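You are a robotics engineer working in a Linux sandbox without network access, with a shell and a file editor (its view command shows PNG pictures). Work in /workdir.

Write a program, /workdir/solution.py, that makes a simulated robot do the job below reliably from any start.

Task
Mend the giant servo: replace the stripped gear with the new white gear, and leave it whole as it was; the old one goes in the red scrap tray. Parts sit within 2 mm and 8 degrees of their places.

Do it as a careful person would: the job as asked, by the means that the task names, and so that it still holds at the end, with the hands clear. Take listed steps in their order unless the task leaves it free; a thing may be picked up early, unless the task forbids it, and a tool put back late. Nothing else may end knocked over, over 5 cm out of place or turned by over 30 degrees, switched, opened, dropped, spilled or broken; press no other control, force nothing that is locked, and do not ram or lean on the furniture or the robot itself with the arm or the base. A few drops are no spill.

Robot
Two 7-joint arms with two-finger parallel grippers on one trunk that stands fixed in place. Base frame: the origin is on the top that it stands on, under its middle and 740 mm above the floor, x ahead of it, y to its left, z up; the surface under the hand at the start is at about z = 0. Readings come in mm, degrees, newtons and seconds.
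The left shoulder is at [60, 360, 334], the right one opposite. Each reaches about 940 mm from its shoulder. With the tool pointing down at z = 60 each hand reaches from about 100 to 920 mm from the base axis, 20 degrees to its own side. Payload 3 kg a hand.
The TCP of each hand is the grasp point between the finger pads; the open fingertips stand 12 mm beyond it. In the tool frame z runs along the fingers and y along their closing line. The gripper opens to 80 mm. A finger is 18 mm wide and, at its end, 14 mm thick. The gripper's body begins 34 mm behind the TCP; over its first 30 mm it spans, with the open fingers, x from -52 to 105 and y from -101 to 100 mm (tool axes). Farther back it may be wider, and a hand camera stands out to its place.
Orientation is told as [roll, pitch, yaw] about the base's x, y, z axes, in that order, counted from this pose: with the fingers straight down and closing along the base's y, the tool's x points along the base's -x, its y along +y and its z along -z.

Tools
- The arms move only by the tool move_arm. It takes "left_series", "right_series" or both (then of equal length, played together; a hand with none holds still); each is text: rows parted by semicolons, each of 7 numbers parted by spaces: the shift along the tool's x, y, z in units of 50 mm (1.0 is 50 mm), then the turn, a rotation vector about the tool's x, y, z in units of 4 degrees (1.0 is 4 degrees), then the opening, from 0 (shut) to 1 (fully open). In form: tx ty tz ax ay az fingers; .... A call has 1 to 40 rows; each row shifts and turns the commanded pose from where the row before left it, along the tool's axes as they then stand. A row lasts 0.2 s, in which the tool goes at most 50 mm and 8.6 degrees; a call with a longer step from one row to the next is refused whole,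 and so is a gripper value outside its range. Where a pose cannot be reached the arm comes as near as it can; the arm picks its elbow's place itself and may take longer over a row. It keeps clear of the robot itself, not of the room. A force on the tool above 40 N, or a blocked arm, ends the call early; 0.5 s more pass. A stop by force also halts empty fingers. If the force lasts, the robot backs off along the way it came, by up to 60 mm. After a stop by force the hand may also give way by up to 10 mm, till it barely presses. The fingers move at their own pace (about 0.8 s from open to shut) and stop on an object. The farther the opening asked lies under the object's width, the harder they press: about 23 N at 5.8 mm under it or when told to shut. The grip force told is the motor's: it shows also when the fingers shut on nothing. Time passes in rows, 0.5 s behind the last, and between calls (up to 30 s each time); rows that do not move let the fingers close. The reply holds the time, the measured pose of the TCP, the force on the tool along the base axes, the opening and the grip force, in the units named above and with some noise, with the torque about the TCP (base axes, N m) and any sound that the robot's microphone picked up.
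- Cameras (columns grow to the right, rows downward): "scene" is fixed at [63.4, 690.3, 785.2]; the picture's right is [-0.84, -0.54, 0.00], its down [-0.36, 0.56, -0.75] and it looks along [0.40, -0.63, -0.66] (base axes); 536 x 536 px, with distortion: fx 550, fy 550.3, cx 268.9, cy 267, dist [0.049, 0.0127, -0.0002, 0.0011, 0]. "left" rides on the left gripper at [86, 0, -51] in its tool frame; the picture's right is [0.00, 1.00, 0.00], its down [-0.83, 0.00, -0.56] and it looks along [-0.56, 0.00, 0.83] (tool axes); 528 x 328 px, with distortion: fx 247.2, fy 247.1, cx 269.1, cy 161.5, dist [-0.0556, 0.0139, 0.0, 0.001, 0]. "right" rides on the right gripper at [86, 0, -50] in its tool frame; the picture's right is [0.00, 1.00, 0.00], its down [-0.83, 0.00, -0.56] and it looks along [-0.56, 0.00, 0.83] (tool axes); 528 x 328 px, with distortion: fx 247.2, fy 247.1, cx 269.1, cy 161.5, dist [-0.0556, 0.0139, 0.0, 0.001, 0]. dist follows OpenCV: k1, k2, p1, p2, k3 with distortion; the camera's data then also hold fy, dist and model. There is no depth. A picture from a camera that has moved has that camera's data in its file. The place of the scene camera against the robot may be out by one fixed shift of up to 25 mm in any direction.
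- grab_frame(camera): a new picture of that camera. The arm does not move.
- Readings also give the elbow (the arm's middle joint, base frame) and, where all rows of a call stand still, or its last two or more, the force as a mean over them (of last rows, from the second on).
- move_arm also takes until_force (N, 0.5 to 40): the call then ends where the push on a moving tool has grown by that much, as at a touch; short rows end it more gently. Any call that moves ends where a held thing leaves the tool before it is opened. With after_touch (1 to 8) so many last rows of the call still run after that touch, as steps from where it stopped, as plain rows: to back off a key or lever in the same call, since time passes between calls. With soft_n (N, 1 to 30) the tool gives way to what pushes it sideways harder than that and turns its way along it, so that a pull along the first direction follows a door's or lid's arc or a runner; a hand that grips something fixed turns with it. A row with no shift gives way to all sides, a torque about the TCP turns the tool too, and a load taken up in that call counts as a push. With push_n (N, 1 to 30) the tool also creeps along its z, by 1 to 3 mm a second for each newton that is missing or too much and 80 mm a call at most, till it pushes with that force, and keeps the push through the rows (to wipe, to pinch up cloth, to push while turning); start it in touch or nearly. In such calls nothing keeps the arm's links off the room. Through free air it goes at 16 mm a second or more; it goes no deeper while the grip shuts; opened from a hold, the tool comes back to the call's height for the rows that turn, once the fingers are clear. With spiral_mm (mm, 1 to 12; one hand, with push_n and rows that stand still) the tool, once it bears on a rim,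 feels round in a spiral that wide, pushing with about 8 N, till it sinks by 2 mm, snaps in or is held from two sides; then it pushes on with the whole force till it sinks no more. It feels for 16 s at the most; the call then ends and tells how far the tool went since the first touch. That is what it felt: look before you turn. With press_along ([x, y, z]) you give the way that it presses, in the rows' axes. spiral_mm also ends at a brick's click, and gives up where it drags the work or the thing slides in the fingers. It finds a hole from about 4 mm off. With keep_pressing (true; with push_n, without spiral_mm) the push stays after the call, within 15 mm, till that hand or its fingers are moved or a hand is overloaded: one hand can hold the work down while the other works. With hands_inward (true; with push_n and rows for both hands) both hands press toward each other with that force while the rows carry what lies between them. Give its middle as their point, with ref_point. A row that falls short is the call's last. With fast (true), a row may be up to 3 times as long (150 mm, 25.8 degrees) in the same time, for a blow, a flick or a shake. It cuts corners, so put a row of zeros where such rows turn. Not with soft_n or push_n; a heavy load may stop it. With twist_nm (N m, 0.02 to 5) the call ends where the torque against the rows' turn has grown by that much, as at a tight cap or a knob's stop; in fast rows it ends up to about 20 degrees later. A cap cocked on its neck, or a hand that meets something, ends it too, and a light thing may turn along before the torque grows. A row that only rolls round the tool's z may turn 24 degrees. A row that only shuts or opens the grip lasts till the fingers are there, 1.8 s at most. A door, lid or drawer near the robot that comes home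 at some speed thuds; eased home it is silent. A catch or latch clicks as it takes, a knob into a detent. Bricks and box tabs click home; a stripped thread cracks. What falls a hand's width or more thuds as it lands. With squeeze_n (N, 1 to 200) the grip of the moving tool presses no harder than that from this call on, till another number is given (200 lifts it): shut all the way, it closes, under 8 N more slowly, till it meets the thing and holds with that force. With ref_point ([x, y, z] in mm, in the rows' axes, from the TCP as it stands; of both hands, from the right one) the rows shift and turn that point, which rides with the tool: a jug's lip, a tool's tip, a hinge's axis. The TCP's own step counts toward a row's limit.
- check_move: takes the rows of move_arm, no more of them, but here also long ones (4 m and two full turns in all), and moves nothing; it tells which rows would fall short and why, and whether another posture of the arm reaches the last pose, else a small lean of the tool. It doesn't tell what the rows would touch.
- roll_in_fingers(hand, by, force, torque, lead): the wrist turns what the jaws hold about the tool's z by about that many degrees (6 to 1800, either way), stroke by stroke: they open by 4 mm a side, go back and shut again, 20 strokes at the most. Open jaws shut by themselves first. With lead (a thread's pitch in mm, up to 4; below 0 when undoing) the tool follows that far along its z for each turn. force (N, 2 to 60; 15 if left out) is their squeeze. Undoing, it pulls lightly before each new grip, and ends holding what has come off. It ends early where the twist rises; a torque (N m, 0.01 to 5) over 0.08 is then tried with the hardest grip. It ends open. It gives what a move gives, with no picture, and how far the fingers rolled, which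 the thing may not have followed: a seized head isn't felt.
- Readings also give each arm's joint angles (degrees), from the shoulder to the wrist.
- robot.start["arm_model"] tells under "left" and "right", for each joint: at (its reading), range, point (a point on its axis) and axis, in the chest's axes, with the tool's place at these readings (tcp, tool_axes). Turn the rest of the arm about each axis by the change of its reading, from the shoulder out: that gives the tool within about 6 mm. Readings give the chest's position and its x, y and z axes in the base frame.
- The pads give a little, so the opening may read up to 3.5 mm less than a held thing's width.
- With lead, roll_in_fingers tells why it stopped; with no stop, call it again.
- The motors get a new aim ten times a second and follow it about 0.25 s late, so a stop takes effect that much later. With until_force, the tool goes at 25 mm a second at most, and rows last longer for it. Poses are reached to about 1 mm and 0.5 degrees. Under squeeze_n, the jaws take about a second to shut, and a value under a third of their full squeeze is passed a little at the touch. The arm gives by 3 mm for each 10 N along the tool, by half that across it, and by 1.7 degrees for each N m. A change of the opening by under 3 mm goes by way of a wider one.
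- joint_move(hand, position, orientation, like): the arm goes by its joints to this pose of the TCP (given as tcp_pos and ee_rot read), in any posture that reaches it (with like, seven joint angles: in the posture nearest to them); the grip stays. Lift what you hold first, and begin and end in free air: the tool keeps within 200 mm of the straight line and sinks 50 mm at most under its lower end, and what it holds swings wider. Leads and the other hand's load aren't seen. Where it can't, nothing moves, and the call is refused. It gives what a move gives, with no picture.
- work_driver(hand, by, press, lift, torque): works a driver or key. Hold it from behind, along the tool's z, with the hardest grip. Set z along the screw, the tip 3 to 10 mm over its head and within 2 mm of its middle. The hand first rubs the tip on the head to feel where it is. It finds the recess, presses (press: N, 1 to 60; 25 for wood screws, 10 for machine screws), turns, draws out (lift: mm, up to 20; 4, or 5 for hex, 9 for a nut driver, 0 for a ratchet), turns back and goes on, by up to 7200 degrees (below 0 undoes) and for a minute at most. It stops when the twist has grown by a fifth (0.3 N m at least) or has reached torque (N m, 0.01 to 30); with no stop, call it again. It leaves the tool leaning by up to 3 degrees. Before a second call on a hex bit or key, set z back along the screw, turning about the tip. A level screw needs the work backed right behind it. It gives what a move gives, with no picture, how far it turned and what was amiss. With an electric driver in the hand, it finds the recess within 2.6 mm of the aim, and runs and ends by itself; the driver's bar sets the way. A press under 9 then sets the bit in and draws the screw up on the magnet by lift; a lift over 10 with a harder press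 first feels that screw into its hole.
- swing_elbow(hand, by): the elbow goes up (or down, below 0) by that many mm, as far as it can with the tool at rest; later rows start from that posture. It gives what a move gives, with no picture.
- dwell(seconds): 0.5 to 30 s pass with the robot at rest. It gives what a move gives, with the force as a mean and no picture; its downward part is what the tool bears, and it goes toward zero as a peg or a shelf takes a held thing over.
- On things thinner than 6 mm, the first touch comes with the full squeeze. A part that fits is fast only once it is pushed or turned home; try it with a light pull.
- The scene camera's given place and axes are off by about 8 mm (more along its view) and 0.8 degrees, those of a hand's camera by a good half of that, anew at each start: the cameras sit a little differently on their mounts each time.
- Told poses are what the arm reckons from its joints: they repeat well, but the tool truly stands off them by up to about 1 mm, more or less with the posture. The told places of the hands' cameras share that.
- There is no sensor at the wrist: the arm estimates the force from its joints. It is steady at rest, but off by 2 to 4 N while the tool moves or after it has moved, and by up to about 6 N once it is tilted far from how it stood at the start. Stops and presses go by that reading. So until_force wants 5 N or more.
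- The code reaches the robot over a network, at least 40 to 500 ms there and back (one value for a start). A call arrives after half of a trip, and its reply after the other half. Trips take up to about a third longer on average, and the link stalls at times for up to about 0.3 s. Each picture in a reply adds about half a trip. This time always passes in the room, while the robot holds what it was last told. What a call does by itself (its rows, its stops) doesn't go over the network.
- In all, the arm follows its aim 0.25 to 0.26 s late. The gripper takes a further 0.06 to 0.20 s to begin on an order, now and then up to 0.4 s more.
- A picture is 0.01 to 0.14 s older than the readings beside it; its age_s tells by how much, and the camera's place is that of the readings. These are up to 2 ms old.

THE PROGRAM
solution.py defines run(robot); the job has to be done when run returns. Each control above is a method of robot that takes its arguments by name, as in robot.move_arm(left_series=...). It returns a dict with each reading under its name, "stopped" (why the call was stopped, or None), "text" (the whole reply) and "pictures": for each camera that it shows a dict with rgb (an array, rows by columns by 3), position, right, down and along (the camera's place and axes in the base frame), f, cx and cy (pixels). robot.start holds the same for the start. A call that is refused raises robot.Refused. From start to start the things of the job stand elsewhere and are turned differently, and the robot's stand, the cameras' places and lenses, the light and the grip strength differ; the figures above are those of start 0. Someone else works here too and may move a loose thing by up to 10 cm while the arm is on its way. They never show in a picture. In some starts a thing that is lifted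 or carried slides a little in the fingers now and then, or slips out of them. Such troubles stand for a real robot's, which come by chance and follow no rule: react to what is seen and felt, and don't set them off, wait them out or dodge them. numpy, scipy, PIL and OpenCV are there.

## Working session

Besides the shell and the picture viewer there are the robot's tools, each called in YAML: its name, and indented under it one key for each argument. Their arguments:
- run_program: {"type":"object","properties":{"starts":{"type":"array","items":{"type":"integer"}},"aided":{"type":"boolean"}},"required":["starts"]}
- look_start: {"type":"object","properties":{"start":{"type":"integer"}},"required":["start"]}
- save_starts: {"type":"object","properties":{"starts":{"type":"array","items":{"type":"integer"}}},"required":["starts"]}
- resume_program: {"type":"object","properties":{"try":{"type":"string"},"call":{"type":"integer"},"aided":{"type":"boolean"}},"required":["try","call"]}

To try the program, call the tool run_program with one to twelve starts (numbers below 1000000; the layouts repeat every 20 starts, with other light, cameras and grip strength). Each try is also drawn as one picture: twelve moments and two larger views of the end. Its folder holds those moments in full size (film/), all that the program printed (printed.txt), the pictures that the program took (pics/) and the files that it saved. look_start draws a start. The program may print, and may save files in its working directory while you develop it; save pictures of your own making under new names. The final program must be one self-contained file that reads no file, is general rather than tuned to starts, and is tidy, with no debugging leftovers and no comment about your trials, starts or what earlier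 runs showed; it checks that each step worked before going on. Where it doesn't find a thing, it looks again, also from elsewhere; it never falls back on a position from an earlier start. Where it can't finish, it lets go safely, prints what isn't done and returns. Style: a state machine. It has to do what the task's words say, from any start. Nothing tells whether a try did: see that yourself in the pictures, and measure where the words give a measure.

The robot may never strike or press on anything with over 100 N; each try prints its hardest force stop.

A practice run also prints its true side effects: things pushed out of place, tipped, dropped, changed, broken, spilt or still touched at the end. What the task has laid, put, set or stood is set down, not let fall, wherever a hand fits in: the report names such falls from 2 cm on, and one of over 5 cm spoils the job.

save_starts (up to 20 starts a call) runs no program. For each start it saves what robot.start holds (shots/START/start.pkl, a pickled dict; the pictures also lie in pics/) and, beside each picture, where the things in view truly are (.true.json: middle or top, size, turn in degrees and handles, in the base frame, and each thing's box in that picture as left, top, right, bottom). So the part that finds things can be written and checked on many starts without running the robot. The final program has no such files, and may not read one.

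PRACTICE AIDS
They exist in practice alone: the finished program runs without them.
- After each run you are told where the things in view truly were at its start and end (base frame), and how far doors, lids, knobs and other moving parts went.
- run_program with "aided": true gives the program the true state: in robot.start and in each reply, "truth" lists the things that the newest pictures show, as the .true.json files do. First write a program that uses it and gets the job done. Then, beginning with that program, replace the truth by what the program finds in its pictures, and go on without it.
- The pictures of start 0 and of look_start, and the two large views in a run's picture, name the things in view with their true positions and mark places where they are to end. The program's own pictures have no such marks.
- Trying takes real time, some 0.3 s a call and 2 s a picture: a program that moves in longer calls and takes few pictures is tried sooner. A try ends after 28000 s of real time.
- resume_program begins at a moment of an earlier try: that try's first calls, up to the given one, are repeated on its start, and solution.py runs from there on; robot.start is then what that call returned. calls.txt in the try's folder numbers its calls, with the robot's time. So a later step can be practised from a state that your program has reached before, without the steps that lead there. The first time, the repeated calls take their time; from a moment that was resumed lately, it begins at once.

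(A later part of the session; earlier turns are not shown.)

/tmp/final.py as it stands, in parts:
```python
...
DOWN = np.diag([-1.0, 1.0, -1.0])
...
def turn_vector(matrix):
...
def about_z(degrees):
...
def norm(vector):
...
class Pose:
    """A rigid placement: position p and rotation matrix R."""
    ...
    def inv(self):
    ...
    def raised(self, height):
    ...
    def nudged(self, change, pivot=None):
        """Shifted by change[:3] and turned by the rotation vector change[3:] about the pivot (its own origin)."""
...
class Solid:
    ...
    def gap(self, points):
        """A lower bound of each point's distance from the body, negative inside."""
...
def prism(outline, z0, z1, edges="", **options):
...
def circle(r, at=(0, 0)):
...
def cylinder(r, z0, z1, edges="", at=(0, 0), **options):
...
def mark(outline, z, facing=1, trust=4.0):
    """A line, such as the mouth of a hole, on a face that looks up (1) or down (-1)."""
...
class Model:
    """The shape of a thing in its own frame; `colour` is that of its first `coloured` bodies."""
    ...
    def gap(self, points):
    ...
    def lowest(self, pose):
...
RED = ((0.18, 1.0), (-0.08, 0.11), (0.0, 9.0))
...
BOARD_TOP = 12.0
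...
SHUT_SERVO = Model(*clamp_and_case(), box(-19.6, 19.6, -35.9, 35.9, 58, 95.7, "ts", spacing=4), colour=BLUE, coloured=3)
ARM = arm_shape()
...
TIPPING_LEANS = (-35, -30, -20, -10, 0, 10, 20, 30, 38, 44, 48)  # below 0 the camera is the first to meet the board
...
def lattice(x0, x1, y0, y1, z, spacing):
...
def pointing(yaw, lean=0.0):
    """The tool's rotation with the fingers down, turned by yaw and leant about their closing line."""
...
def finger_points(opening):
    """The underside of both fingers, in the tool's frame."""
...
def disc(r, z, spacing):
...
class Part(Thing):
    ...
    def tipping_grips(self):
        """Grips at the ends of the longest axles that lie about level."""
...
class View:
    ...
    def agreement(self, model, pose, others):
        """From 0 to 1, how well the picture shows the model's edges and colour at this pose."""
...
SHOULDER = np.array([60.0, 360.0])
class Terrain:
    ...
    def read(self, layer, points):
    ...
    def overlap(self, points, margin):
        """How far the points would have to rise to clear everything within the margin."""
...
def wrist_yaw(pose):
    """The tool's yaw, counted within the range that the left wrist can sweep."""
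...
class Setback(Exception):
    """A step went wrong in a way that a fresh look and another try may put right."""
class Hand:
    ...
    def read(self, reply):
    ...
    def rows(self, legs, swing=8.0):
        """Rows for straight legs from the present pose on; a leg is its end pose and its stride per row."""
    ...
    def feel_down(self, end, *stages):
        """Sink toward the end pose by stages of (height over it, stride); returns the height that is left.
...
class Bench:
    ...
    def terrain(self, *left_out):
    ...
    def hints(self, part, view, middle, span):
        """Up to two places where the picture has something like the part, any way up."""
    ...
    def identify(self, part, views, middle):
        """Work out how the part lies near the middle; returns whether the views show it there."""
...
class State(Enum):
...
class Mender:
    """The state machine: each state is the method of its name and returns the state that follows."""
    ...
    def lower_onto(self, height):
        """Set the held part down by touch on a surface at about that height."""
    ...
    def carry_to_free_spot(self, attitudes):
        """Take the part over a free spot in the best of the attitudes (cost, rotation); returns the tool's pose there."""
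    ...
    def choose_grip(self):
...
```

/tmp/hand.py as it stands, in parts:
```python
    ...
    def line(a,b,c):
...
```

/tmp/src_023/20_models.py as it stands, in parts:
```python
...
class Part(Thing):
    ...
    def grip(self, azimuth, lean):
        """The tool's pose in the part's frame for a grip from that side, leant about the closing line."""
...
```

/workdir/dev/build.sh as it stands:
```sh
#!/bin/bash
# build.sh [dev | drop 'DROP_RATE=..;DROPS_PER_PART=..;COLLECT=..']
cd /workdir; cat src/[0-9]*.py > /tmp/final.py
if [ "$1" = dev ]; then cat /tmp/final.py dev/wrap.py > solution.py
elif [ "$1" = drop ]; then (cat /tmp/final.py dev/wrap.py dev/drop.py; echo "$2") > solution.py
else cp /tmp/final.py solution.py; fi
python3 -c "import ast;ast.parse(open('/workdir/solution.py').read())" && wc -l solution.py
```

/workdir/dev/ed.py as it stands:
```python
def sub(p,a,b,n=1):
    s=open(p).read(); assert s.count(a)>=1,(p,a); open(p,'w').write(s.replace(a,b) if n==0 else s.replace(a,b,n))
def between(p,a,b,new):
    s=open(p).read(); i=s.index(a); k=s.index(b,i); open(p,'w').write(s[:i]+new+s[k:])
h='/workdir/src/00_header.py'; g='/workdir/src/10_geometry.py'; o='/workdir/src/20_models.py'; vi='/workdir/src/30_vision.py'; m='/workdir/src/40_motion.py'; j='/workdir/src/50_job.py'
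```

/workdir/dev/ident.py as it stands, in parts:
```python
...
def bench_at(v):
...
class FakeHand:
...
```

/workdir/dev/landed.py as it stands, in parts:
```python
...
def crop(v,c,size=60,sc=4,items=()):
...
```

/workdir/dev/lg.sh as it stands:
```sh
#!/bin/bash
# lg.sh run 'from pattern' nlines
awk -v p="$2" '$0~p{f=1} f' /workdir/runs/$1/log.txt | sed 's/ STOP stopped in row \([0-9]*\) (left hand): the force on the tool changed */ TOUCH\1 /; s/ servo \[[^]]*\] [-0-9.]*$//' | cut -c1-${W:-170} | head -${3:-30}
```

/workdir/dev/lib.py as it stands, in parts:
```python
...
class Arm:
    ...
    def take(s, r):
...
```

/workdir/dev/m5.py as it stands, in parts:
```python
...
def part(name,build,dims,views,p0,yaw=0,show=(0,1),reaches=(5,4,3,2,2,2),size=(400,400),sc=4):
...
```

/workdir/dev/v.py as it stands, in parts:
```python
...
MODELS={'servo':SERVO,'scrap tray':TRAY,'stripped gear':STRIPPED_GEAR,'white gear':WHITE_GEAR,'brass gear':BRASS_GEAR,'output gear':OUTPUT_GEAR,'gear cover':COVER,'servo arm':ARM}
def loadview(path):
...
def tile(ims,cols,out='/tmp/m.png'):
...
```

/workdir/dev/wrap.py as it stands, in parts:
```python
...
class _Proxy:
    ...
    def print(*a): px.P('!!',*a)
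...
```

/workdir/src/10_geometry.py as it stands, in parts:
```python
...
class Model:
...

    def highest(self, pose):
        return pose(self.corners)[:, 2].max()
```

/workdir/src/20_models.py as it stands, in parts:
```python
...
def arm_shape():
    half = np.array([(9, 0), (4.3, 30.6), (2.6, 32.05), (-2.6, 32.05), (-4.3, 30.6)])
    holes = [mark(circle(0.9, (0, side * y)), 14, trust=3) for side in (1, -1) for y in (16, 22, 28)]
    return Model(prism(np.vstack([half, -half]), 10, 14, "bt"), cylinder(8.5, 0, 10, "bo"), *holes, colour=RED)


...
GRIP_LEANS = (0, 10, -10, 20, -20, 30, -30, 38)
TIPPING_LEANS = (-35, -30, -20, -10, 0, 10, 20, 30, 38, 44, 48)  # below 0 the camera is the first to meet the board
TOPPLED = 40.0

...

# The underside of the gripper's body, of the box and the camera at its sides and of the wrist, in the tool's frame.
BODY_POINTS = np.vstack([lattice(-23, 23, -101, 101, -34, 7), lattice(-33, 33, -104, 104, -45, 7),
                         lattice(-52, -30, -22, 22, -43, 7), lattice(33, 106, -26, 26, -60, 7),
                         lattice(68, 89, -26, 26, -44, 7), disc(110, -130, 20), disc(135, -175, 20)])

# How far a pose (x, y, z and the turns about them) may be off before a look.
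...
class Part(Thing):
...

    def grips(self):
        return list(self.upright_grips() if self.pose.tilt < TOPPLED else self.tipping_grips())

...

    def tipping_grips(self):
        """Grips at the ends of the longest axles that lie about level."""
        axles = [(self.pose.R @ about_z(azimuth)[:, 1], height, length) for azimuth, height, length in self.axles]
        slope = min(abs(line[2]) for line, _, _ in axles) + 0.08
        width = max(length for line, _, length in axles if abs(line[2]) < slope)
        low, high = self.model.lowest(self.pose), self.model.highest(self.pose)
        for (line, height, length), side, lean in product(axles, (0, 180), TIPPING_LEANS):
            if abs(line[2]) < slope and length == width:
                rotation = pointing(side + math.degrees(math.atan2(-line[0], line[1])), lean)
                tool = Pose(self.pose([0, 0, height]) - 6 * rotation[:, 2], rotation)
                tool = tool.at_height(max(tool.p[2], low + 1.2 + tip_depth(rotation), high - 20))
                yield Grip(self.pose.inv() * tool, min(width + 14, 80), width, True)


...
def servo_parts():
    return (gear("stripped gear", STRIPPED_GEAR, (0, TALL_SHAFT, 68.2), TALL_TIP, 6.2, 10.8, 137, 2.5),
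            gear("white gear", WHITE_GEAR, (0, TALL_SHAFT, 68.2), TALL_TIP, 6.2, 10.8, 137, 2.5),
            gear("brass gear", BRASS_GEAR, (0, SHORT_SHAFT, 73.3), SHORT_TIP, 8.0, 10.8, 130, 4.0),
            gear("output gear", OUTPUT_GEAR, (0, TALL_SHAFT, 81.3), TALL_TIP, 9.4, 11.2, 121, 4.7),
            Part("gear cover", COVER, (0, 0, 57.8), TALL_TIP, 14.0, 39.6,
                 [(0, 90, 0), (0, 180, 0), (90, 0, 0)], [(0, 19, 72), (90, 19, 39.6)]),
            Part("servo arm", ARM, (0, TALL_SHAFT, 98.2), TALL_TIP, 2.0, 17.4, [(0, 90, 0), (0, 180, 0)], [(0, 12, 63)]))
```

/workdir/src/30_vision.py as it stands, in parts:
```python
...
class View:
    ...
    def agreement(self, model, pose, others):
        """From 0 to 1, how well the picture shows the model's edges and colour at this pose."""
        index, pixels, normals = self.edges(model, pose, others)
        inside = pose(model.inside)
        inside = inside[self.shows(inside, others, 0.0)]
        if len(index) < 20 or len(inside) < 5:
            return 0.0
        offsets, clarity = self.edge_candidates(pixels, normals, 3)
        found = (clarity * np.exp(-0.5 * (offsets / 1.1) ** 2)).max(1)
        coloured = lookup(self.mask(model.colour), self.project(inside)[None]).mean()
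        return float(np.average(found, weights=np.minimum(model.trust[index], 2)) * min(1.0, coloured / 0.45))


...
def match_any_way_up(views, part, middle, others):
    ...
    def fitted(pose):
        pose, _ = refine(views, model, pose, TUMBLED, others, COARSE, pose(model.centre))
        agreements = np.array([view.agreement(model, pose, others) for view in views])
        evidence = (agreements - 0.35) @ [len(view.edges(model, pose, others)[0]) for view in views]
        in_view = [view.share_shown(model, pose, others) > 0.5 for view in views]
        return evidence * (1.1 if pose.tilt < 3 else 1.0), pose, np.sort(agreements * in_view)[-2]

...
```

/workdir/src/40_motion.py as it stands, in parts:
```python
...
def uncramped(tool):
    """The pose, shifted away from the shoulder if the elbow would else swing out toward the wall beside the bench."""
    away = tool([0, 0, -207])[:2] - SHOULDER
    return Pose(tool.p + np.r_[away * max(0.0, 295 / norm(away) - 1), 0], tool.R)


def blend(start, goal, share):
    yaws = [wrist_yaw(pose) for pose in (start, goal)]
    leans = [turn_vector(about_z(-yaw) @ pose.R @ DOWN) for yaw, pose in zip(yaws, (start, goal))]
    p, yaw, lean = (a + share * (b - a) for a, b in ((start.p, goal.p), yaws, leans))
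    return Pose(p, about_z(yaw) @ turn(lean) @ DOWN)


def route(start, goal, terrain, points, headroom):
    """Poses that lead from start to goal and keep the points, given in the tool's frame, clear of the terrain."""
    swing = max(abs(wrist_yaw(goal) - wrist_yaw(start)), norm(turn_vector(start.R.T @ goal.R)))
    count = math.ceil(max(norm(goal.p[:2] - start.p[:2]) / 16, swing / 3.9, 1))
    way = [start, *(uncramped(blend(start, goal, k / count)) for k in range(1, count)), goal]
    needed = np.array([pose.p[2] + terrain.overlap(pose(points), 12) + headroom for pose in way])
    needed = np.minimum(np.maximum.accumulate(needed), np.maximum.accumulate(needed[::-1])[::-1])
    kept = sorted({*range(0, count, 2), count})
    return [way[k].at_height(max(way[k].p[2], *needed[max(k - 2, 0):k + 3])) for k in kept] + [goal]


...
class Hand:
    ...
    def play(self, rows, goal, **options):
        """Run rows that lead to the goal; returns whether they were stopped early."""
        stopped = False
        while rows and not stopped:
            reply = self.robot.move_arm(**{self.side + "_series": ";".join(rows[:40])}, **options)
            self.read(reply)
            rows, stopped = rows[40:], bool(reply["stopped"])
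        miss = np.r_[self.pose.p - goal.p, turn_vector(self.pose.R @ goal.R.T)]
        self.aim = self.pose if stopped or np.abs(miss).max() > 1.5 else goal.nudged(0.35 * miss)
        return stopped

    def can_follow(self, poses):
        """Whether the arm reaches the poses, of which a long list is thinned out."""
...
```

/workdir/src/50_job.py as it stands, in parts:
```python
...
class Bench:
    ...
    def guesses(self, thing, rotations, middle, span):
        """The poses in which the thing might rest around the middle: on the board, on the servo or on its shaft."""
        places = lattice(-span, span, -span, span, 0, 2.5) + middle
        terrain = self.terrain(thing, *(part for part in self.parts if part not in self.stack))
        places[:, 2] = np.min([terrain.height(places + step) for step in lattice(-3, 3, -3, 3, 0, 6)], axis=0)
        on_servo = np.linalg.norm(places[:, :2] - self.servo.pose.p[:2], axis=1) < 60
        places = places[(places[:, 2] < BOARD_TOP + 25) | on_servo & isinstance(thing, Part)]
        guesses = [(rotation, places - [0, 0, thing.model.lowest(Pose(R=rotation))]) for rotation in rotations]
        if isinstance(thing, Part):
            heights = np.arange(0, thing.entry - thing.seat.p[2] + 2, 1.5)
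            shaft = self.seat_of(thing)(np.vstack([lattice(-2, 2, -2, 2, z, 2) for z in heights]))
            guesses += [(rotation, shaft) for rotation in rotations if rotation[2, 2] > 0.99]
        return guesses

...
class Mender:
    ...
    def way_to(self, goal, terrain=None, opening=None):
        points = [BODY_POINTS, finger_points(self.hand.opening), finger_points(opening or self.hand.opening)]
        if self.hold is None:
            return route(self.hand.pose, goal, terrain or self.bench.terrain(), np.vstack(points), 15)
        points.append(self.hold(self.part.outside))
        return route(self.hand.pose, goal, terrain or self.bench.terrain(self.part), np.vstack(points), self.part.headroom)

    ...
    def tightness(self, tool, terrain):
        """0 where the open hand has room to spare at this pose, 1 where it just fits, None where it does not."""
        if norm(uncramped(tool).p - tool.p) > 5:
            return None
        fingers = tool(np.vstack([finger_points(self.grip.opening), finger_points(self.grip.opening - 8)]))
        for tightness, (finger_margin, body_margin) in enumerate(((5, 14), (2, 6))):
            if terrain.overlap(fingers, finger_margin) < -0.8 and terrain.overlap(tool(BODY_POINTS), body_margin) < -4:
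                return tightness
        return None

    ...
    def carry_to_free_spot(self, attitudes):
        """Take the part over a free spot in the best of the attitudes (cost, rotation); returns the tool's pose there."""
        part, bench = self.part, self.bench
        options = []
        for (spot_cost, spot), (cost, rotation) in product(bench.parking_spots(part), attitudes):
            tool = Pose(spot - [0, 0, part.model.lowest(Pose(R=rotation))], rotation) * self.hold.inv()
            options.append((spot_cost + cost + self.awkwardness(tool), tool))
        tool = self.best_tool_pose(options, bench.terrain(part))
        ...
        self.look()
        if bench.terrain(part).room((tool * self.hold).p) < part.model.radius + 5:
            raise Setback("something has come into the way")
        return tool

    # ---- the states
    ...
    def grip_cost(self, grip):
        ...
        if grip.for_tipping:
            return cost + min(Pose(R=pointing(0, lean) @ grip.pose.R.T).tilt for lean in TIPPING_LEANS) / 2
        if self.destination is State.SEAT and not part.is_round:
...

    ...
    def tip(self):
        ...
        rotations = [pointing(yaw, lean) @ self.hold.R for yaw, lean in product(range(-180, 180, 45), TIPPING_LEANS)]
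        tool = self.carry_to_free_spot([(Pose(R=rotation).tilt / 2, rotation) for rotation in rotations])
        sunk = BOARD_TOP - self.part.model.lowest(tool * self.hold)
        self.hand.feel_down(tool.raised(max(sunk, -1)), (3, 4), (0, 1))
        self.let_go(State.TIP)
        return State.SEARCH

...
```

View /tmp/m.png

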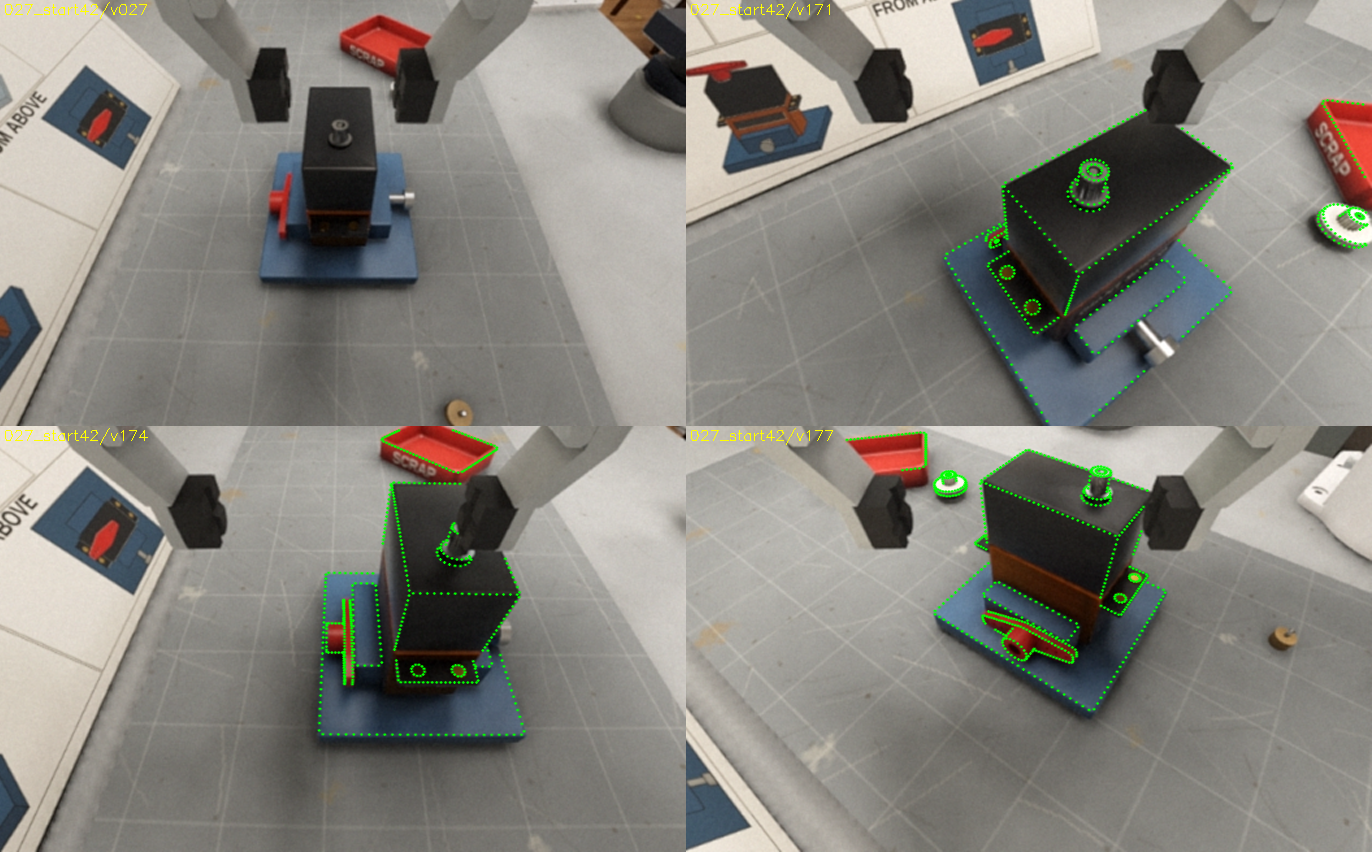

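```bash
cd /workdir && grep -h "blocked" runs/024_start41/log.txt runs/027_start46/log.txt | wc -l; python3 - <<'E'
exec(open('/workdir/dev/ed.py').read())
# --- forearm
sub(o,'''# The underside of the gripper's body, of the box and the camera at its sides and of the wrist, in the tool's frame.
BODY_POINTS = np.vstack([lattice(-23, 23, -101, 101, -34, 7), lattice(-33, 33, -104, 104, -45, 7),
                         lattice(-52, -30, -22, 22, -43, 7), lattice(33, 106, -26, 26, -60, 7),
                         lattice(68, 89, -26, 26, -44, 7), disc(110, -130, 20), disc(135, -175, 20)])
''','''# In the tool's frame: the underside of the gripper's body, of the box and the camera at its sides and of the wrist,
# and that of all the places around the wrist which the end of the forearm may take.
BODY_POINTS = np.vstack([lattice(-23, 23, -101, 101, -34, 7), lattice(-33, 33, -104, 104, -45, 7),
                         lattice(-52, -30, -22, 22, -43, 7), lattice(33, 106, -26, 26, -60, 7),
                         lattice(68, 89, -26, 26, -44, 7), disc(90, -100, 20), disc(130, -150, 20)])
FOREARM_POINTS = np.vstack([disc(165, -152, 20), disc(200, -185, 20)])
WRIST = np.array([0, 0, -207])
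''')
sub(o,'''TIPPING_LEANS = (-35, -30, -20, -10, 0, 10, 20, 30, 38, 44, 48)  # below 0 the camera is the first to meet the board
''','''TIPPING_LEANS = (-35, -30, -20, -10, 0, 10, 20, 30, 38)
''')
sub(m,'away = tool([0, 0, -207])[:2] - SHOULDER','away = tool(WRIST)[:2] - SHOULDER')
sub(m,'''def blend(start, goal, share):''','''def body_points(tool):
    """The underside of the hand and of the forearm, which keeps to the shoulder's side of the wrist."""
    forearm = tool(FOREARM_POINTS)
    nearer = np.linalg.norm(forearm[:, :2] - SHOULDER, axis=1) < norm(tool(WRIST)[:2] - SHOULDER) + 90
    return np.vstack([tool(BODY_POINTS), forearm[nearer]])


def blend(start, goal, share):''')
sub(m,'''    """Poses that lead from start to goal and keep the points, given in the tool's frame, clear of the terrain."""''',
'''    """Poses from start to goal that keep the body and the points, given in the tool's frame, clear of the terrain."""''')
sub(m,'''    needed = np.array([pose.p[2] + terrain.overlap(pose(points), 12) + headroom for pose in way])
''','''    needed = [pose.p[2] + headroom + terrain.overlap(np.vstack([body_points(pose), pose(points)]), 12) for pose in way]
''')
sub(j,'points = [BODY_POINTS, finger_points(self.hand.opening)','points = [finger_points(self.hand.opening)')
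sub(j,'terrain.overlap(tool(BODY_POINTS), body_margin)','terrain.overlap(body_points(tool), body_margin)')
# --- blocked arm
sub(m,'''        """Run rows that lead to the goal; returns whether they were stopped early."""
        stopped = False
''','''        """Run rows that lead to the goal; returns whether they were stopped early."""
        stopped = ""
''')
sub(m,'rows, stopped = rows[40:], bool(reply["stopped"])','rows, stopped = rows[40:], reply["stopped"] or ""')
sub(m,'''goal.nudged(0.35 * miss)
        return stopped''','''goal.nudged(0.35 * miss)
        if "blocked" in stopped:
            raise Setback("the arm is blocked")
        return bool(stopped)''')
sub(j,'''        tool = self.carry_to_free_spot([(Pose(R=rotation).tilt / 2, rotation) for rotation in rotations])
        sunk = BOARD_TOP - self.part.model.lowest(tool * self.hold)
        self.hand.feel_down(tool.raised(max(sunk, -1)), (3, 4), (0, 1))
''','''        self.carry_to_free_spot([(Pose(R=rotation).tilt / 2, rotation) for rotation in rotations])
        self.lower_onto(BOARD_TOP)
''')
sub(j,'''in the best of the attitudes (cost, rotation); returns the tool's pose there."""''','''in the best of the attitudes, each given as (cost, rotation)."""''')
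sub(j,'''            raise Setback("something has come into the way")
        return tool
''','''            raise Setback("something has come into the way")
''')
# --- arm underside, axles
sub(o,'''    holes = [mark(circle(0.9, (0, side * y)), 14, trust=3) for side in (1, -1) for y in (16, 22, 28)]
    return Model(prism(np.vstack([half, -half]), 10, 14, "bt"), cylinder(8.5, 0, 10, "bo"), *holes, colour=RED)''',
'''    holes = [mark(circle(0.9, (0, y)), z, facing, 3) for y in (-28, -22, -16, 16, 22, 28)
             for z, facing in ((14, 1), (10, -1))]
    socket = mark(circle(4.2), 0, -1, 2)
    return Model(prism(np.vstack([half, -half]), 10, 14, "bt"), cylinder(8.5, 0, 10, "bo"), socket, *holes, colour=RED)''')
between(o,'    def tipping_grips(self):','        for (line, height, length), side, lean','''    def tipping_grips(self):
        """Grips at the ends of the longest axles that lie about level and not flat on the ground."""
        low, high = max(self.model.lowest(self.pose), BOARD_TOP), self.model.highest(self.pose)
        axles = [(self.pose.R @ about_z(azimuth)[:, 1], height, length) for azimuth, height, length in self.axles
                 if self.pose([0, 0, height])[2] > self.model.lowest(self.pose) + 4.5]
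        slope = min(abs(line[2]) for line, _, _ in axles) + 0.08
        width = max(length for line, _, length in axles if abs(line[2]) < slope)
''')
sub(o,'''[(0, 90, 0), (0, 180, 0)], [(0, 12, 63)]))''','''
                 [(0, 90, 0), (0, 180, 0)], [(0, 12, 63), (0, -1.5, 17.4)]))''')
sub(o,'TALL_TIP, 2.0, 17.4, \n','TALL_TIP, 2.0, 17.4,\n')
# --- plausibility of fits, guesses by the centre
sub(vi,'''        return evidence * (1.1 if pose.tilt < 3 else 1.0), pose, np.sort(agreements * in_view)[-2]''',
'''        plausible = (1.1 if pose.tilt < 3 else 1.0) * (model.lowest(pose) > BOARD_TOP - 3)
        return evidence * plausible, pose, np.sort(agreements * in_view)[-2] * bool(plausible)''')
sub(j,'''        guesses = [(rotation, places - [0, 0, thing.model.lowest(Pose(R=rotation))]) for rotation in rotations]
''','''        guesses = [(rotation, places - thing.model.foot(rotation)) for rotation in rotations]
''')
sub(g,'''    def highest(self, pose):''','''    def foot(self, rotation):
        """The point under its centre on which it stands when it is turned so."""
        return np.r_[(rotation @ self.centre)[:2], self.lowest(Pose(R=rotation))]

    def highest(self, pose):''')
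E
python3 - <<'E'
exec(open('/workdir/dev/v.py').read())
for n,mo in MODELS.items(): print(n,mo.centre)
print(SHUT_SERVO.centre,len(BODY_POINTS),len(FOREARM_POINTS))
E
```

```text
13
servo [-4.5  0.  53.5]
scrap tray [ 0.  -0.  10.8]
stripped gear [0.   0.   6.67]
white gear [0.   0.   6.67]
brass gear [0.   0.   8.62]
output gear [ 0.    0.   13.15]
gear cover [ 0.    0.   19.05]
servo arm [0. 0. 7.]
[-4.5   0.   47.85] 1001 605
```

```bash
cd /workdir && cat dev/layouts.py; (python3 dev/ident.py 027 > /tmp/i27.txt 2>&1 &) ; (python3 dev/ident.py 024 > /tmp/i24.txt 2>&1 &); python3 dev/layouts.py 2>&1 | tail -25; sleep 200; cat /tmp/i27.txt /tmp/i24.txt | cut -c1-200
```

```text
exec(open('/workdir/dev/v.py').read())
import json
def layout(s):
    T={}
    for f in glob.glob('/workdir/shots/%d/pics/*.true.json'%s):
        d=json.load(open(f))
        for t in (d if isinstance(d,list) else d.get('things',d.get('truth'))):
            if 'centre' in t: T[t['name']]=t
    return T
def bench_of(s):
    T=layout(s); b=Bench(); S=T['clamped giant servo']['centre']; b.board=Pose([S[0],S[1],12]); b.move_servo(b.board); b.white.pose=Pose([S[0]-70,S[1]-160,20])
    t=T['red scrap tray']; b.tray.pose=Pose([*t['centre'][:2],12],about_z(t['yaw']+90)); return b
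if __name__=='__main__':
  for s in range(20):
    try: b=bench_of(s)
    except KeyError as e: print(s,'missing',e); continue
    out=[]
    for part in b.stack[:0:-1]:
        c,p=b.parking_spots(part)[0]; part.pose=Pose(p); out.append('%s %.1f r%d'%((p[:2]-b.board.p[:2]).astype(int),c,spare_reach(p[None])[0]))
    print(s,b.board.p[:2].astype(int),'tray',(b.tray.pose.p[:2]-b.board.p[:2]).astype(int),'|',*out)
0 [357 190] tray [  20 -165] | [ -60 -260] 2.2 r147 [ 60 180] 2.2 r117 [  20 -300] 2.5 r198 [ 40 340] 2.9 r137
1 [307  90] tray [  31 -180] | [  40 -320] 2.7 r110 [ 80 160] 3.6 r105 [100 260] 4.6 r107 [ 100 -280] 4.5 r139
2 missing 'red scrap tray'
3 [357 140] tray [  30 -280] | [ 60 180] 2.2 r119 [  40 -140] 3.7 r247 [ -80 -240] 2.1 r127 [ 40 340] 2.9 r117
4 [357  40] tray [   9 -117] | [ 40 180] 1.5 r124 [   0 -260] 2.2 r123 [  80 -220] 3.4 r131 [-100 -100] 3.4 r107
5 [357 140] tray [  32 -156] | [ -40 -260] 2.2 r146 [ 60 180] 2.2 r119 [  40 -260] 2.2 r203 [-100 -220] 2.7 r107
6 [307  40] tray [ -85 -251] | [  40 -180] 1.5 r156 [ 60 160] 2.8 r106 [  40 -280] 2.7 r106 [ -20 -180] 3.6 r111
7 [307 140] tray [ -22 -242] | [  40 -140] 2.6 r197 [  40 -360] 4.2 r114 [100 160] 3.6 r112 [ 100 -180] 3.7 r257
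8 missing 'red scrap tray'
9 missing 'red scrap tray'
10 [357 190] tray [  15 -190] | [ 60 180] 2.2 r117 [   0 -320] 2.7 r170 [ -80 -260] 2.4 r127 [ 40 340] 2.9 r137
11 [357  40] tray [  48 -120] | [ 40 180] 1.5 r124 [   0 -260] 2.2 r123 [  80 -220] 3.4 r131 [-100 -100] 3.4 r107
12 missing 'clamped giant servo'
13 [357 140] tray [  30 -280] | [ 60 180] 2.2 r119 [  40 -140] 3.7 r247 [ -80 -240] 2.1 r127 [ 40 340] 2.9 r117
14 [357 190] tray [ -64 -254] | [  40 -180] 1.5 r245 [ 60 180] 2.2 r117 [  40 -300] 2.5 r211 [ 40 340] 2.9 r137
15 [307  90] tray [ -76 -250] | [  40 -180] 1.5 r189 [  60 -300] 3.2 r136 [ 80 160] 3.3 r105 [ 100 -140] 3.8 r252
16 [357  40] tray [-113 -244] | [  20 -180] 1.5 r180 [ 40 180] 1.5 r124 [   0 -280] 2.3 r115 [  80 -220] 3.3 r131
17 [357 140] tray [ -97 -254] | [  20 -180] 1.5 r227 [ 60 180] 2.2 r119 [  20 -280] 2.3 r180 [ -20 -340] 2.8 r114
18 missing 'red scrap tray'
19 [357 190] tray [  29 -148] | [ -40 -240] 2.0 r167 [ 60 180] 2.2 r117 [  40 -280] 2.4 r226 [-100 -280] 2.7 r107
[306. 305.] FALSE ACCEPT [ -39. -288.   10.] 30.047370213143214
FALSE ACCEPT [ -84. -271.   11.] 17.573684000462872
servo arm 90 no hint; pixel [ 411. -342.]
servo arm     true  90 rel [45.  5. 23.]| hint off [0. 0. 0.] | False tilt  17 dc [-122. -287.   -7.] |  | 4+12+0s
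[] servo arm 180 no hint; pixel [222. 284.]
servo arm     true 180 rel [10. 99.  7.]| hint off [0. 0. 0.] | True tilt 178 dc [-0.  0.  1.] | there is no room to grip the servo arm | 1+5+0s
[248.] servo arm 90 no hint; pixel [-441. -551.]
servo arm     true  90 rel [-91. -18.   9.]| hint off [0. 0. 0.] | False tilt   0 dc [ 132. -162.   28.] |  | 3+8+0s
[ 1. 36.] FALSE ACCEPT [ 52. 139.  40.] 0.0
gear cover    true   0 rel [ 54. 110.  19.]| hint off [ 0. -1. -1.] | True tilt   0 dc [-0.  1. -0.] | yaw -89 lean 0 z 37.8 | 7+11+0s
[3.] output gear   true 121 rel [ 30. 108.  10.]| hint off [ 1. -3. -0.] | True tilt 121 dc [0. 0. 0.] | yaw -115 lean -10 z 32.7 -> tilt 73 | 12+5+0s
[  1. 189.] brass gear    true 173 rel [172.  23.  -3.]| hint off [ 1.  0. -0.] | False tilt   0 dc [-149.   46.  118.] |  | 1+6+0s
[ 1. 99.] stripped gear true 137 rel [ 47. -93.   9.]| hint off [-0. -1. -0.] | True tilt 136 dc [-0. -0.  0.] | there is no room to grip the stripped gear | 1+9+0s
[ 10. 180.] white gear    true   0 rel [ -70. -160.   15.]| hint off [-0. -6. -8.] | True tilt   0 dc [ 0.  0. -0.] | yaw -45 lean 0 z 38.1 | 11+7+0s
[  7. 101.] white gear    true   0 rel [ -54. -120.    7.]| hint off [ 2.  7. -1.] | True tilt   0 dc [ 1.  0. -0.] | yaw -75 lean 0 z 30.4 | 11+9+0s
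[  9. 154.] servo arm     true   0 rel [ 26. 121.   7.]| hint off [-0.  9.  3.] | True tilt   0 dc [-1. -1.  0.] | yaw -89 lean 0 z 26.1 | 1+9+0s
[ 1. 51.] gear cover    true 180 rel [  35. -209.   19.]| hint off [ 0. -0.  1.] | True tilt 179 dc [-0.  0.  1.] | yaw -172 lean 38 z 36.5 -> tilt 107 | 7+11+0s
[ 6. 74.] output gear   true   0 rel [-23. -88.  13.]| hint off [-2. -5. -3.] | True tilt   0 dc [-1. -1.  0.] | yaw -100 lean 20 z 35.9 | 13+9+0s
[6.] servo arm     true   0 rel [ 12. 129.   7.]| hint off [-1. -5.  3.] | True tilt   0 dc [ 1. -0. -0.] | yaw -89 lean 0 z 25.5 | 1+5+0s
[1.] gear cover    true 180 rel [-130.  -50.   19.]| hint off [-1. -1. -1.] | True tilt 179 dc [ 0. -0. -1.] | yaw -100 lean 38 z 34.9 -> tilt 108 | 8+6+0s
[1.] brass gear    true   0 rel [ 36. 319.   8.]| hint off [-0.  1.  1.] | True tilt   0 dc [-0.  1.  1.] | yaw -84 lean 0 z 32.1 | 1+5+0s
[2.] stripped gear true 180 rel [   7. -118.   11.]| hint off [ 0. -2. -1.] | True tilt 177 dc [ 0. -1. -0.] | yaw -68 lean 30 z 32.2 -> tilt 113 | 1+5+0s
[  0. 152.] white gear    true 180 rel [-65. -88.   7.]| hint off [ 0. -0. -0.] | True tilt 176 dc [ 0. -0. -0.] | yaw 7 lean -10 z 28.9 -> tilt 131 | 10+7+0s
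[4.] servo arm     true   0 rel [ 25. 127.   7.]| hint off [-3. -0.  2.] | True tilt   0 dc [-0.  2.  0.] | yaw -89 lean 0 z 26.0 | 1+5+0s
```

```bash
cd /workdir && python3 - <<'E'
exec(open('/workdir/dev/ed.py').read())
sub(o,'[(0, 90, 0), (0, 180, 0)], [(0, 12, 63), (0, -1.5, 17.4)]))','[(0, 90, 0), (0, 180, 0)], [(0, 12, 63), *((azimuth, -1.5, 17.4) for azimuth in range(0, 180, 30))]))')
sub(o,'''    def grips(self):''','''    def unrest(self, rotation):
        """A cost for setting the part down so: by its tilt and by how high its centre then is."""
        return (Pose(R=rotation).tilt + (rotation @ self.model.centre - self.model.foot(rotation))[2]) / 2

    def grips(self):''')
sub(j,'min(Pose(R=pointing(0, lean) @ grip.pose.R.T).tilt for lean in TIPPING_LEANS) / 2','min(part.unrest(pointing(0, lean) @ grip.pose.R.T) for lean in TIPPING_LEANS)')
sub(j,'[(Pose(R=rotation).tilt / 2, rotation) for rotation in rotations]','[(self.part.unrest(rotation), rotation) for rotation in rotations]')
sub(vi,'''        plausible = (1.1 if pose.tilt < 3 else 1.0) * (model.lowest(pose) > BOARD_TOP - 3)
        return evidence * plausible, pose, np.sort(agreements * in_view)[-2] * bool(plausible)''',
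'''        inside = pose(model.inside)
        if model.lowest(pose) < BOARD_TOP - 3 or any(other.gap(at.inv()(inside)).min() < -0.8 for other, at in others):
            return -math.inf, pose, 0.0
        return evidence * (1.1 if pose.tilt < 3 else 1.0), pose, np.sort(agreements * in_view)[-2]''')
E
cat > /tmp/t1.py <<'E'
__name__='x'
sys_argv=None
import sys; sys.argv=['x','999']
exec(open('/workdir/dev/ident.py').read())
for run,ns,rel in (('027_start44',(30,33,36),(10,99,7)),('027_start46',(69,72,75),(33,-299,7)),('027_start46',(84,87,90),(33,-299,7)),('027_start42',(171,174,177),(45,5,23))):
    vs=[loadview('/workdir/runs/%s/v%03d.pkl'%(run,n)) for n in ns]; b=bench_at(vs[0]); part=b.arm
    ok=b.identify(part,vs,b.board(rel))
    M=Mender.__new__(Mender); M.bench=b; M.part=part; M.hand=FakeHand(); M.hand.pose=vs[0].tool; M.hand.opening=80; M.hold=None; M.destination=State.PARK; M.effort=0
    try:
        M.choose_grip(); tool=part.pose*M.grip.pose
        res='yaw %.0f lean %.0f z %.1f w %.0f'%(wrist_yaw(tool),turn_vector(DOWN@about_z(-tool.yaw)@tool.R)[1],tool.p[2],M.grip.width)
    except Setback as e: res=str(e)
    print(run,ok,part.pose.tilt,part.pose.yaw,part.model.lowest(part.pose),res)
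v=loadview('/workdir/runs/027_start42/v027.pkl'); b=bench_at(v); print([np.round(x-b.board.p) for x in b.hints(b.arm,v,v.camera([0,0,230]),170)])
E
python3 /tmp/t1.py
```

```text
027_start44 True 179.59888073722215 1.2304071382086437 11.976604505672375 yaw -119 lean -35 z 32.6 w 17
027_start46 True 178.01180867275818 -87.13556546595109 12.073211651385755 yaw -87 lean 38 z 32.6 w 17
027_start46 True 177.99623029300403 92.97218252745293 12.091002692026828 yaw -87 lean 38 z 32.6 w 17
027_start42 False 90.38452545658178 -179.4596937447233 26.729575517927117 there is no room to grip the servo arm
[array([44.,  4., 24.])]
```

```bash
cd /workdir && python3 - <<'E'
exec(open('/workdir/dev/ed.py').read())
sub(vi,'''        inside = pose(model.inside)
        if model.lowest(pose) < BOARD_TOP - 3 or any(other.gap(at.inv()(inside)).min() < -0.8 for other, at in others):
''','''        if model.lowest(pose) < BOARD_TOP - 3:
''')
E
python3 /tmp/t1.py; dev/build.sh drop 'DROP_RATE=0.45;LIFT_RATE=0.12;DROPS=3;WEIGHT={}'
```

```text
027_start44 True 179.59888073722215 1.2304071382086437 11.976604505672375 yaw -119 lean -35 z 32.6 w 17
027_start46 True 178.01180867275818 -87.13556546595109 12.073211651385755 yaw -87 lean 38 z 32.6 w 17
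027_start46 True 177.99623029300403 92.97218252745293 12.091002692026828 yaw -87 lean 38 z 32.6 w 17
027_start42 False 90.38452545658178 -179.4596937447233 26.729575517927117 there is no room to grip the servo arm
[array([44.,  4., 24.])]
1623 solution.py
```

run_program:
  starts: [44,46]
  aided: true

```text
start 44: the program ran to its end; ended at 282 s after 174 calls; force stops 0; side effects: none; picture: runs/028_start44/film.png
truly, at the start (base frame, mm): white gear middle [287.0, -120.0, 27.0], turned -90.0 degrees; gear cover middle [357.0, 40.0, 89.0], turned -90.0 degrees; red servo arm middle [357.0, 56.0, 117.0], turned -90.0 degrees; red scrap tray top [366.0, -77.0, 16.0], turned -1.0 degrees; servo leaflet middle [643.0, 21.0, 133.0], turned -89.0 degrees; red scrap tray middle [366.0, -77.0, 23.0], turned -1.0 degrees; clamped giant servo middle [357.0, 40.0, 66.0], turned -90.0 degrees; servo project board middle [357.0, 40.0, 14.0], turned -90.0 degrees
truly, at the end (base frame, mm): white gear middle [287.0, -120.0, 27.0], turned -90.0 degrees; output gear middle [357.0, 56.0, 106.0], turned -90.0 degrees; gear cover middle [357.0, 40.0, 89.0], turned -90.0 degrees; red servo arm middle [347.0, 141.0, 21.0], turned 108.0 degrees; red scrap tray top [366.0, -77.0, 16.0], turned -2.0 degrees; clamped giant servo middle [357.0, 40.0, 66.0], turned -90.0 degrees; servo project board middle [357.0, 40.0, 14.0], turned -90.0 degrees; red scrap tray middle [366.0, -77.0, 23.0], turned -2.0 degrees; servo leaflet middle [643.0, 21.0, 133.0], turned -89.0 degrees; white signal plug middle [387.0, -742.0, 5.0], turned -90.0 degrees

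start 46: the program ran to its end; ended at 716 s after 456 calls; force stops 0; side effects: none; picture: runs/028_start46/film.png
truly, at the start (base frame, mm): white gear middle [237.0, -120.0, 27.0], turned -90.0 degrees; gear cover middle [307.0, 40.0, 89.0], turned -90.0 degrees; red servo arm middle [307.0, 56.0, 117.0], turned -90.0 degrees; red scrap tray top [222.0, -211.0, 16.0], turned 62.0 degrees; servo leaflet middle [600.0, 37.0, 133.0], turned -90.0 degrees; clamped giant servo middle [307.0, 40.0, 66.0], turned -90.0 degrees
truly, at the end (base frame, mm): white gear middle [237.0, -120.0, 27.0], turned -90.0 degrees; red servo arm middle [332.0, -123.0, 21.0], turned -32.0 degrees; red scrap tray top [222.0, -211.0, 16.0], turned 61.0 degrees; red scrap tray middle [222.0, -211.0, 23.0], turned 61.0 degrees; clamped giant servo middle [307.0, 40.0, 66.0], turned -90.0 degrees; servo project board middle [307.0, 40.0, 14.0], turned -90.0 degrees; servo leaflet middle [600.0, 37.0, 133.0], turned -90.0 degrees; white signal plug middle [337.0, -742.0, 5.0], turned -90.0 degrees
```

```bash
cd /workdir && python3 dev/sum.py 028; W=200 dev/lg.sh 028_start44 'LANDED' 70 | grep -v "ag:\|picture" | cut -c1-190 | head -48
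```

```text
028_start44 t282 | elbow<423 q3<56 resets 1; #22 DROP servo arm row 2 carry; #23 PARK: servo arm has left fingers; #36 LANDED [-10 101   9] tilt 90 seen 74; #36 APPROACH: there is no room to grip servo arm; #103 LIES [-10 101   9] tilt 90 seen 74; #103 APPROACH: there is no room to grip servo arm; #158 LIES [-10 101   9] tilt 90 seen 75; #158 APPROACH: there is no room to grip servo arm; #171 LIES [-10 101   9] tilt 90 seen 74; #173 APPROACH: there is no room to grip servo arm; #174 not done: stripped gear is not in scrap tray; #174 not done: white gear is not in its place; #174 not done: servo arm is not in its place
028_start46 t716 | elbow<452 q3<122 resets 4; #22 DROP servo arm row 2 carry; #23 PARK: servo arm has left fingers; #36 LANDED [104 -53   7] tilt 180 seen 179; #46 tip servo; #65 LIES [ 81 148   7] tilt 180 seen 178; #75 servo arm has shifted in fingers; #75 tip servo; #101 LIES [  38 -174    9] tilt 90 seen 69; #109 GRASP: fingers missed servo arm; #131 LIES [  29 -171    9] tilt 90 seen 66; #133 APPROACH: there is no room to grip servo arm; #146 LIES [  29 -171    9] tilt 90 seen 65; #155 GRASP: fingers missed servo arm; #189 LIES [  24 -165    9] tilt 90 seen 112; #207 LIES [  24 -165    9] tilt 90 seen 64; #218 servo arm has shifted in fingers; #218 tip servo; #222 TIP: servo arm did not come to rest where it should; #224 tip servo; #241 LIES [ 81 161   7] tilt 180 seen 178; #251 servo arm has shifted in fingers; #251 tip servo; #300 LIES [  39 -174    9] tilt 90 seen 58; #309 GRASP: fingers missed servo arm; #331 LIES [  39 -174    9] tilt 90 seen 112; #358 LIES [  39 -174    9] tilt 90 seen 66; #367 GRASP: fingers missed servo arm; #445 LIES [  32 -171    9] tilt 90 seen 64; #454 GRASP: fingers missed servo arm; #456 not done: stripped gear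 is not in scrap tray; #456 not done: white gear is not in its place; #456 not done: servo arm is not in its place
!! LANDED [-10 101   9] tilt 90 seen 74
   -> servo arm at [346.9 140.4  14.8] yaw -162.1 tilt 73.6 | true [347.0, 141.0] z8.0 yaw 198.0 tilt 90 hold 
== approach servo arm t53 cpu11
   -> servo arm at [346.9 140.4  14.8] yaw -162.1 tilt 73.6 | true [347.0, 141.0] z8.0 yaw 198.0 tilt 90 hold 
!! APPROACH: there is no room to grip the servo arm
== recover servo arm t53 cpu11
   #37 t58.5 l 3r   [358.2, 147.0, 116.9] [0.0, 0.0, -144.8] F [-0.5, 1.5, -2.6] op 79.7 gf 0.0 ey320 q3  
   -> servo arm at [346.9 140.4  14.8] yaw -162.1 tilt 73.6 | true [347.0, 141.0] z8.0 yaw 198.0 tilt 90 hold 
== search servo arm t58 cpu11
   #39 t61.3 l 10r   [353.9, 185.0, 171.8] [0.1, 0.1, -89.6] F [-1.6, 0.7, -1.0] op 79.7 gf 0.1 ey363 q4  
   #42 t66.3 l 10r   [336.5, 145.5, 117.4] [0.1, 0.1, -34.6] F [-0.6, 1.6, -0.7] op 79.7 gf 0.0 ey319 q18  
   #45 t69.3 l 10r   [348.0, 151.0, 117.5] [-0.1, 0.1, -89.9] F [0.5, 3.0, -3.2] op 79.7 gf 0.0 ey321 q12  
   #48 t72.2 l 10r   [359.4, 144.4, 118.1] [-0.2, 0.1, -144.5] F [-2.6, -0.6, -0.2] op 79.7 gf 0.0 ey318 q8  
   #51 t80.9 l 17r   [331.0, 71.4, 214.5] [0.2, -0.1, -34.9] F [-1.9, 1.8, -1.2] op 79.7 gf 0.1 ey333 q26  
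   #54 t83.9 l 10r   [342.6, 76.4, 213.2] [0.1, 0.0, -89.6] F [-1.8, 1.0, -2.5] op 79.7 gf 0.1 ey341 q16  
   #57 t86.8 l 10r   [353.3, 70.1, 212.9] [0.0, 0.0, -144.9] F [-0.3, 2.1, -0.8] op 79.7 gf 0.0 ey342 q9  
   #60 t95.2 l 10r   [358.4, 189.9, 171.6] [-0.2, -0.3, -89.7] F [-2.3, 0.9, -1.9] op 79.7 gf 0.1 ey355 q8  
   #63 t100.4 l 10r   [337.3, 141.9, 116.0] [0.1, -0.2, -35.0] F [0.1, 0.8, -0.5] op 79.7 gf 0.1 ey314 q23  
   #66 t103.4 l 10r   [348.7, 147.8, 115.7] [0.0, -0.3, -89.6] F [0.3, 1.8, -1.5] op 79.7 gf 0.1 ey318 q17  
   #69 t106.4 l 10r   [359.1, 141.3, 116.0] [-0.1, -0.3, -144.7] F [-0.9, 0.7, -1.6] op 79.7 gf 0.1 ey316 q13  
   #72 t116.2 l 17r   [332.5, 80.0, 213.6] [0.2, -0.2, -34.6] F [-0.8, 1.7, -1.4] op 79.7 gf 0.1 ey330 q30  
   #75 t119.2 l 10r   [343.2, 85.7, 213.3] [0.0, 0.0, -89.6] F [-1.8, -0.2, -2.0] op 79.7 gf 0.0 ey339 q20  
   #78 t122.2 l 10r   [354.8, 78.9, 213.4] [0.0, 0.2, -144.6] F [-1.4, 2.5, -0.9] op 79.7 gf 0.0 ey341 q12  
   #81 t130.6 l 5r   [393.1, 156.7, 171.8] [-0.1, -0.2, -159.6] F [0.5, 2.1, -1.1] op 79.7 gf 0.0 ey342 q3  
   #84 t137.5 l 19r   [332.9, 147.1, 114.1] [0.0, -0.1, -34.8] F [-1.0, 1.3, -1.0] op 79.7 gf 0.0 ey317 q21  
   #87 t140.4 l 10r   [344.2, 152.7, 113.7] [-0.1, -0.1, -89.6] F [-1.6, 1.2, -1.0] op 79.7 gf 0.1 ey319 q14  
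   #90 t143.4 l 10r   [355.0, 146.6, 113.8] [-0.2, -0.2, -144.9] F [-0.2, 2.7, -0.4] op 79.7 gf 0.2 ey318 q11  
   #93 t152.8 l 19r   [312.9, 157.5, 171.7] [0.3, -0.1, -19.8] F [-0.3, 1.6, -1.5] op 79.7 gf 0.1 ey333 q31  
   #96 t156.7 l 4r   [337.8, 147.3, 117.3] [0.1, 0.3, -34.8] F [-0.9, 1.1, -1.2] op 79.7 gf 0.1 ey312 q32  
   #99 t159.6 l 10r   [348.6, 151.9, 117.8] [-0.1, 0.2, -89.7] F [0.4, -0.1, -1.8] op 79.7 gf 0.0 ey316 q25  
   #102 t162.6 l 10r   [359.1, 146.8, 117.4] [0.2, -0.2, -144.7] F [-1.0, 1.6, -1.2] op 79.7 gf 0.0 ey316 q20  
!! LIES [-10 101   9] tilt 90 seen 74
   -> servo arm at [346.8 140.7  14.6] yaw 17.9 tilt 73.8 | true [347.0, 141.0] z8.0 yaw 198.0 tilt 90 hold 
== approach servo arm t163 cpu51
   -> servo arm at [346.8 140.7  14.6] yaw 17.9 tilt 73.8 | true [347.0, 141.0] z8.0 yaw 198.0 tilt 90 hold 
!! APPROACH: there is no room to grip the servo arm
== recover servo arm t163 cpu51
   #104 t168.8 l 3r   [359.2, 146.9, 117.4] [0.3, -0.2, -144.6] F [-0.7, 1.7, -2.4] op 79.7 gf 0.0 ey316 q20  
```

```bash
cd /workdir && cat > /tmp/t2.py <<'E'
__name__='x'
import sys; sys.argv=['x','999']
exec(open('/workdir/dev/ident.py').read())
ims=[]
for run,ns,c in (('028_start44',(30,33,36),(347,141,21)),('028_start46',(95,98,101),(345,-134,21))):
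    vs=[loadview('/workdir/runs/%s/v%03d.pkl'%(run,n)) for n in ns]; b=bench_at(vs[0]); part=b.arm
    print([t for t in vs[-1].truth if t['name']=='red servo arm'])
    ok=b.identify(part,vs,np.array(c,float)); print(ok,part.pose.tilt,part.pose.R,part.model.lowest(part.pose),[v.agreement(ARM,part.pose,[]) for v in vs])
    for it in ([],[(ARM,part.pose,[])]): ims+=[crop(v,c,130,3,it)[60:-60] for v in vs]
tile(ims,3)
E
python3 /tmp/t2.py
```

```text
[{'name': 'red servo arm', 'centre': [347.0, 141.0, 21.0], 'size': [64.0, 18.0, 14.0], 'yaw': 108.0, 'tilt': 90, 'foot_top_z': [8.0, 35.0]}]
False 0.15692185331993683 [[ 1. -0.  0.]
 [ 0.  1.  0.]
 [-0. -0.  1.]] 137.58970579355122 [0.0, 0.0, 0.0]
[{'name': 'red servo arm', 'centre': [344.0, -134.0, 21.0], 'size': [64.0, 18.0, 14.0], 'yaw': 2.0, 'tilt': 90, 'foot_top_z': [7.0, 35.0]}]
False 104.08337044546792 [[-0.01 -1.   -0.01]
 [-0.24 -0.01  0.97]
 [-0.97  0.01 -0.24]] 12.445220868640464 [0.3929547921457506, 0.31695171978607195, 0.3204626198745577]
```

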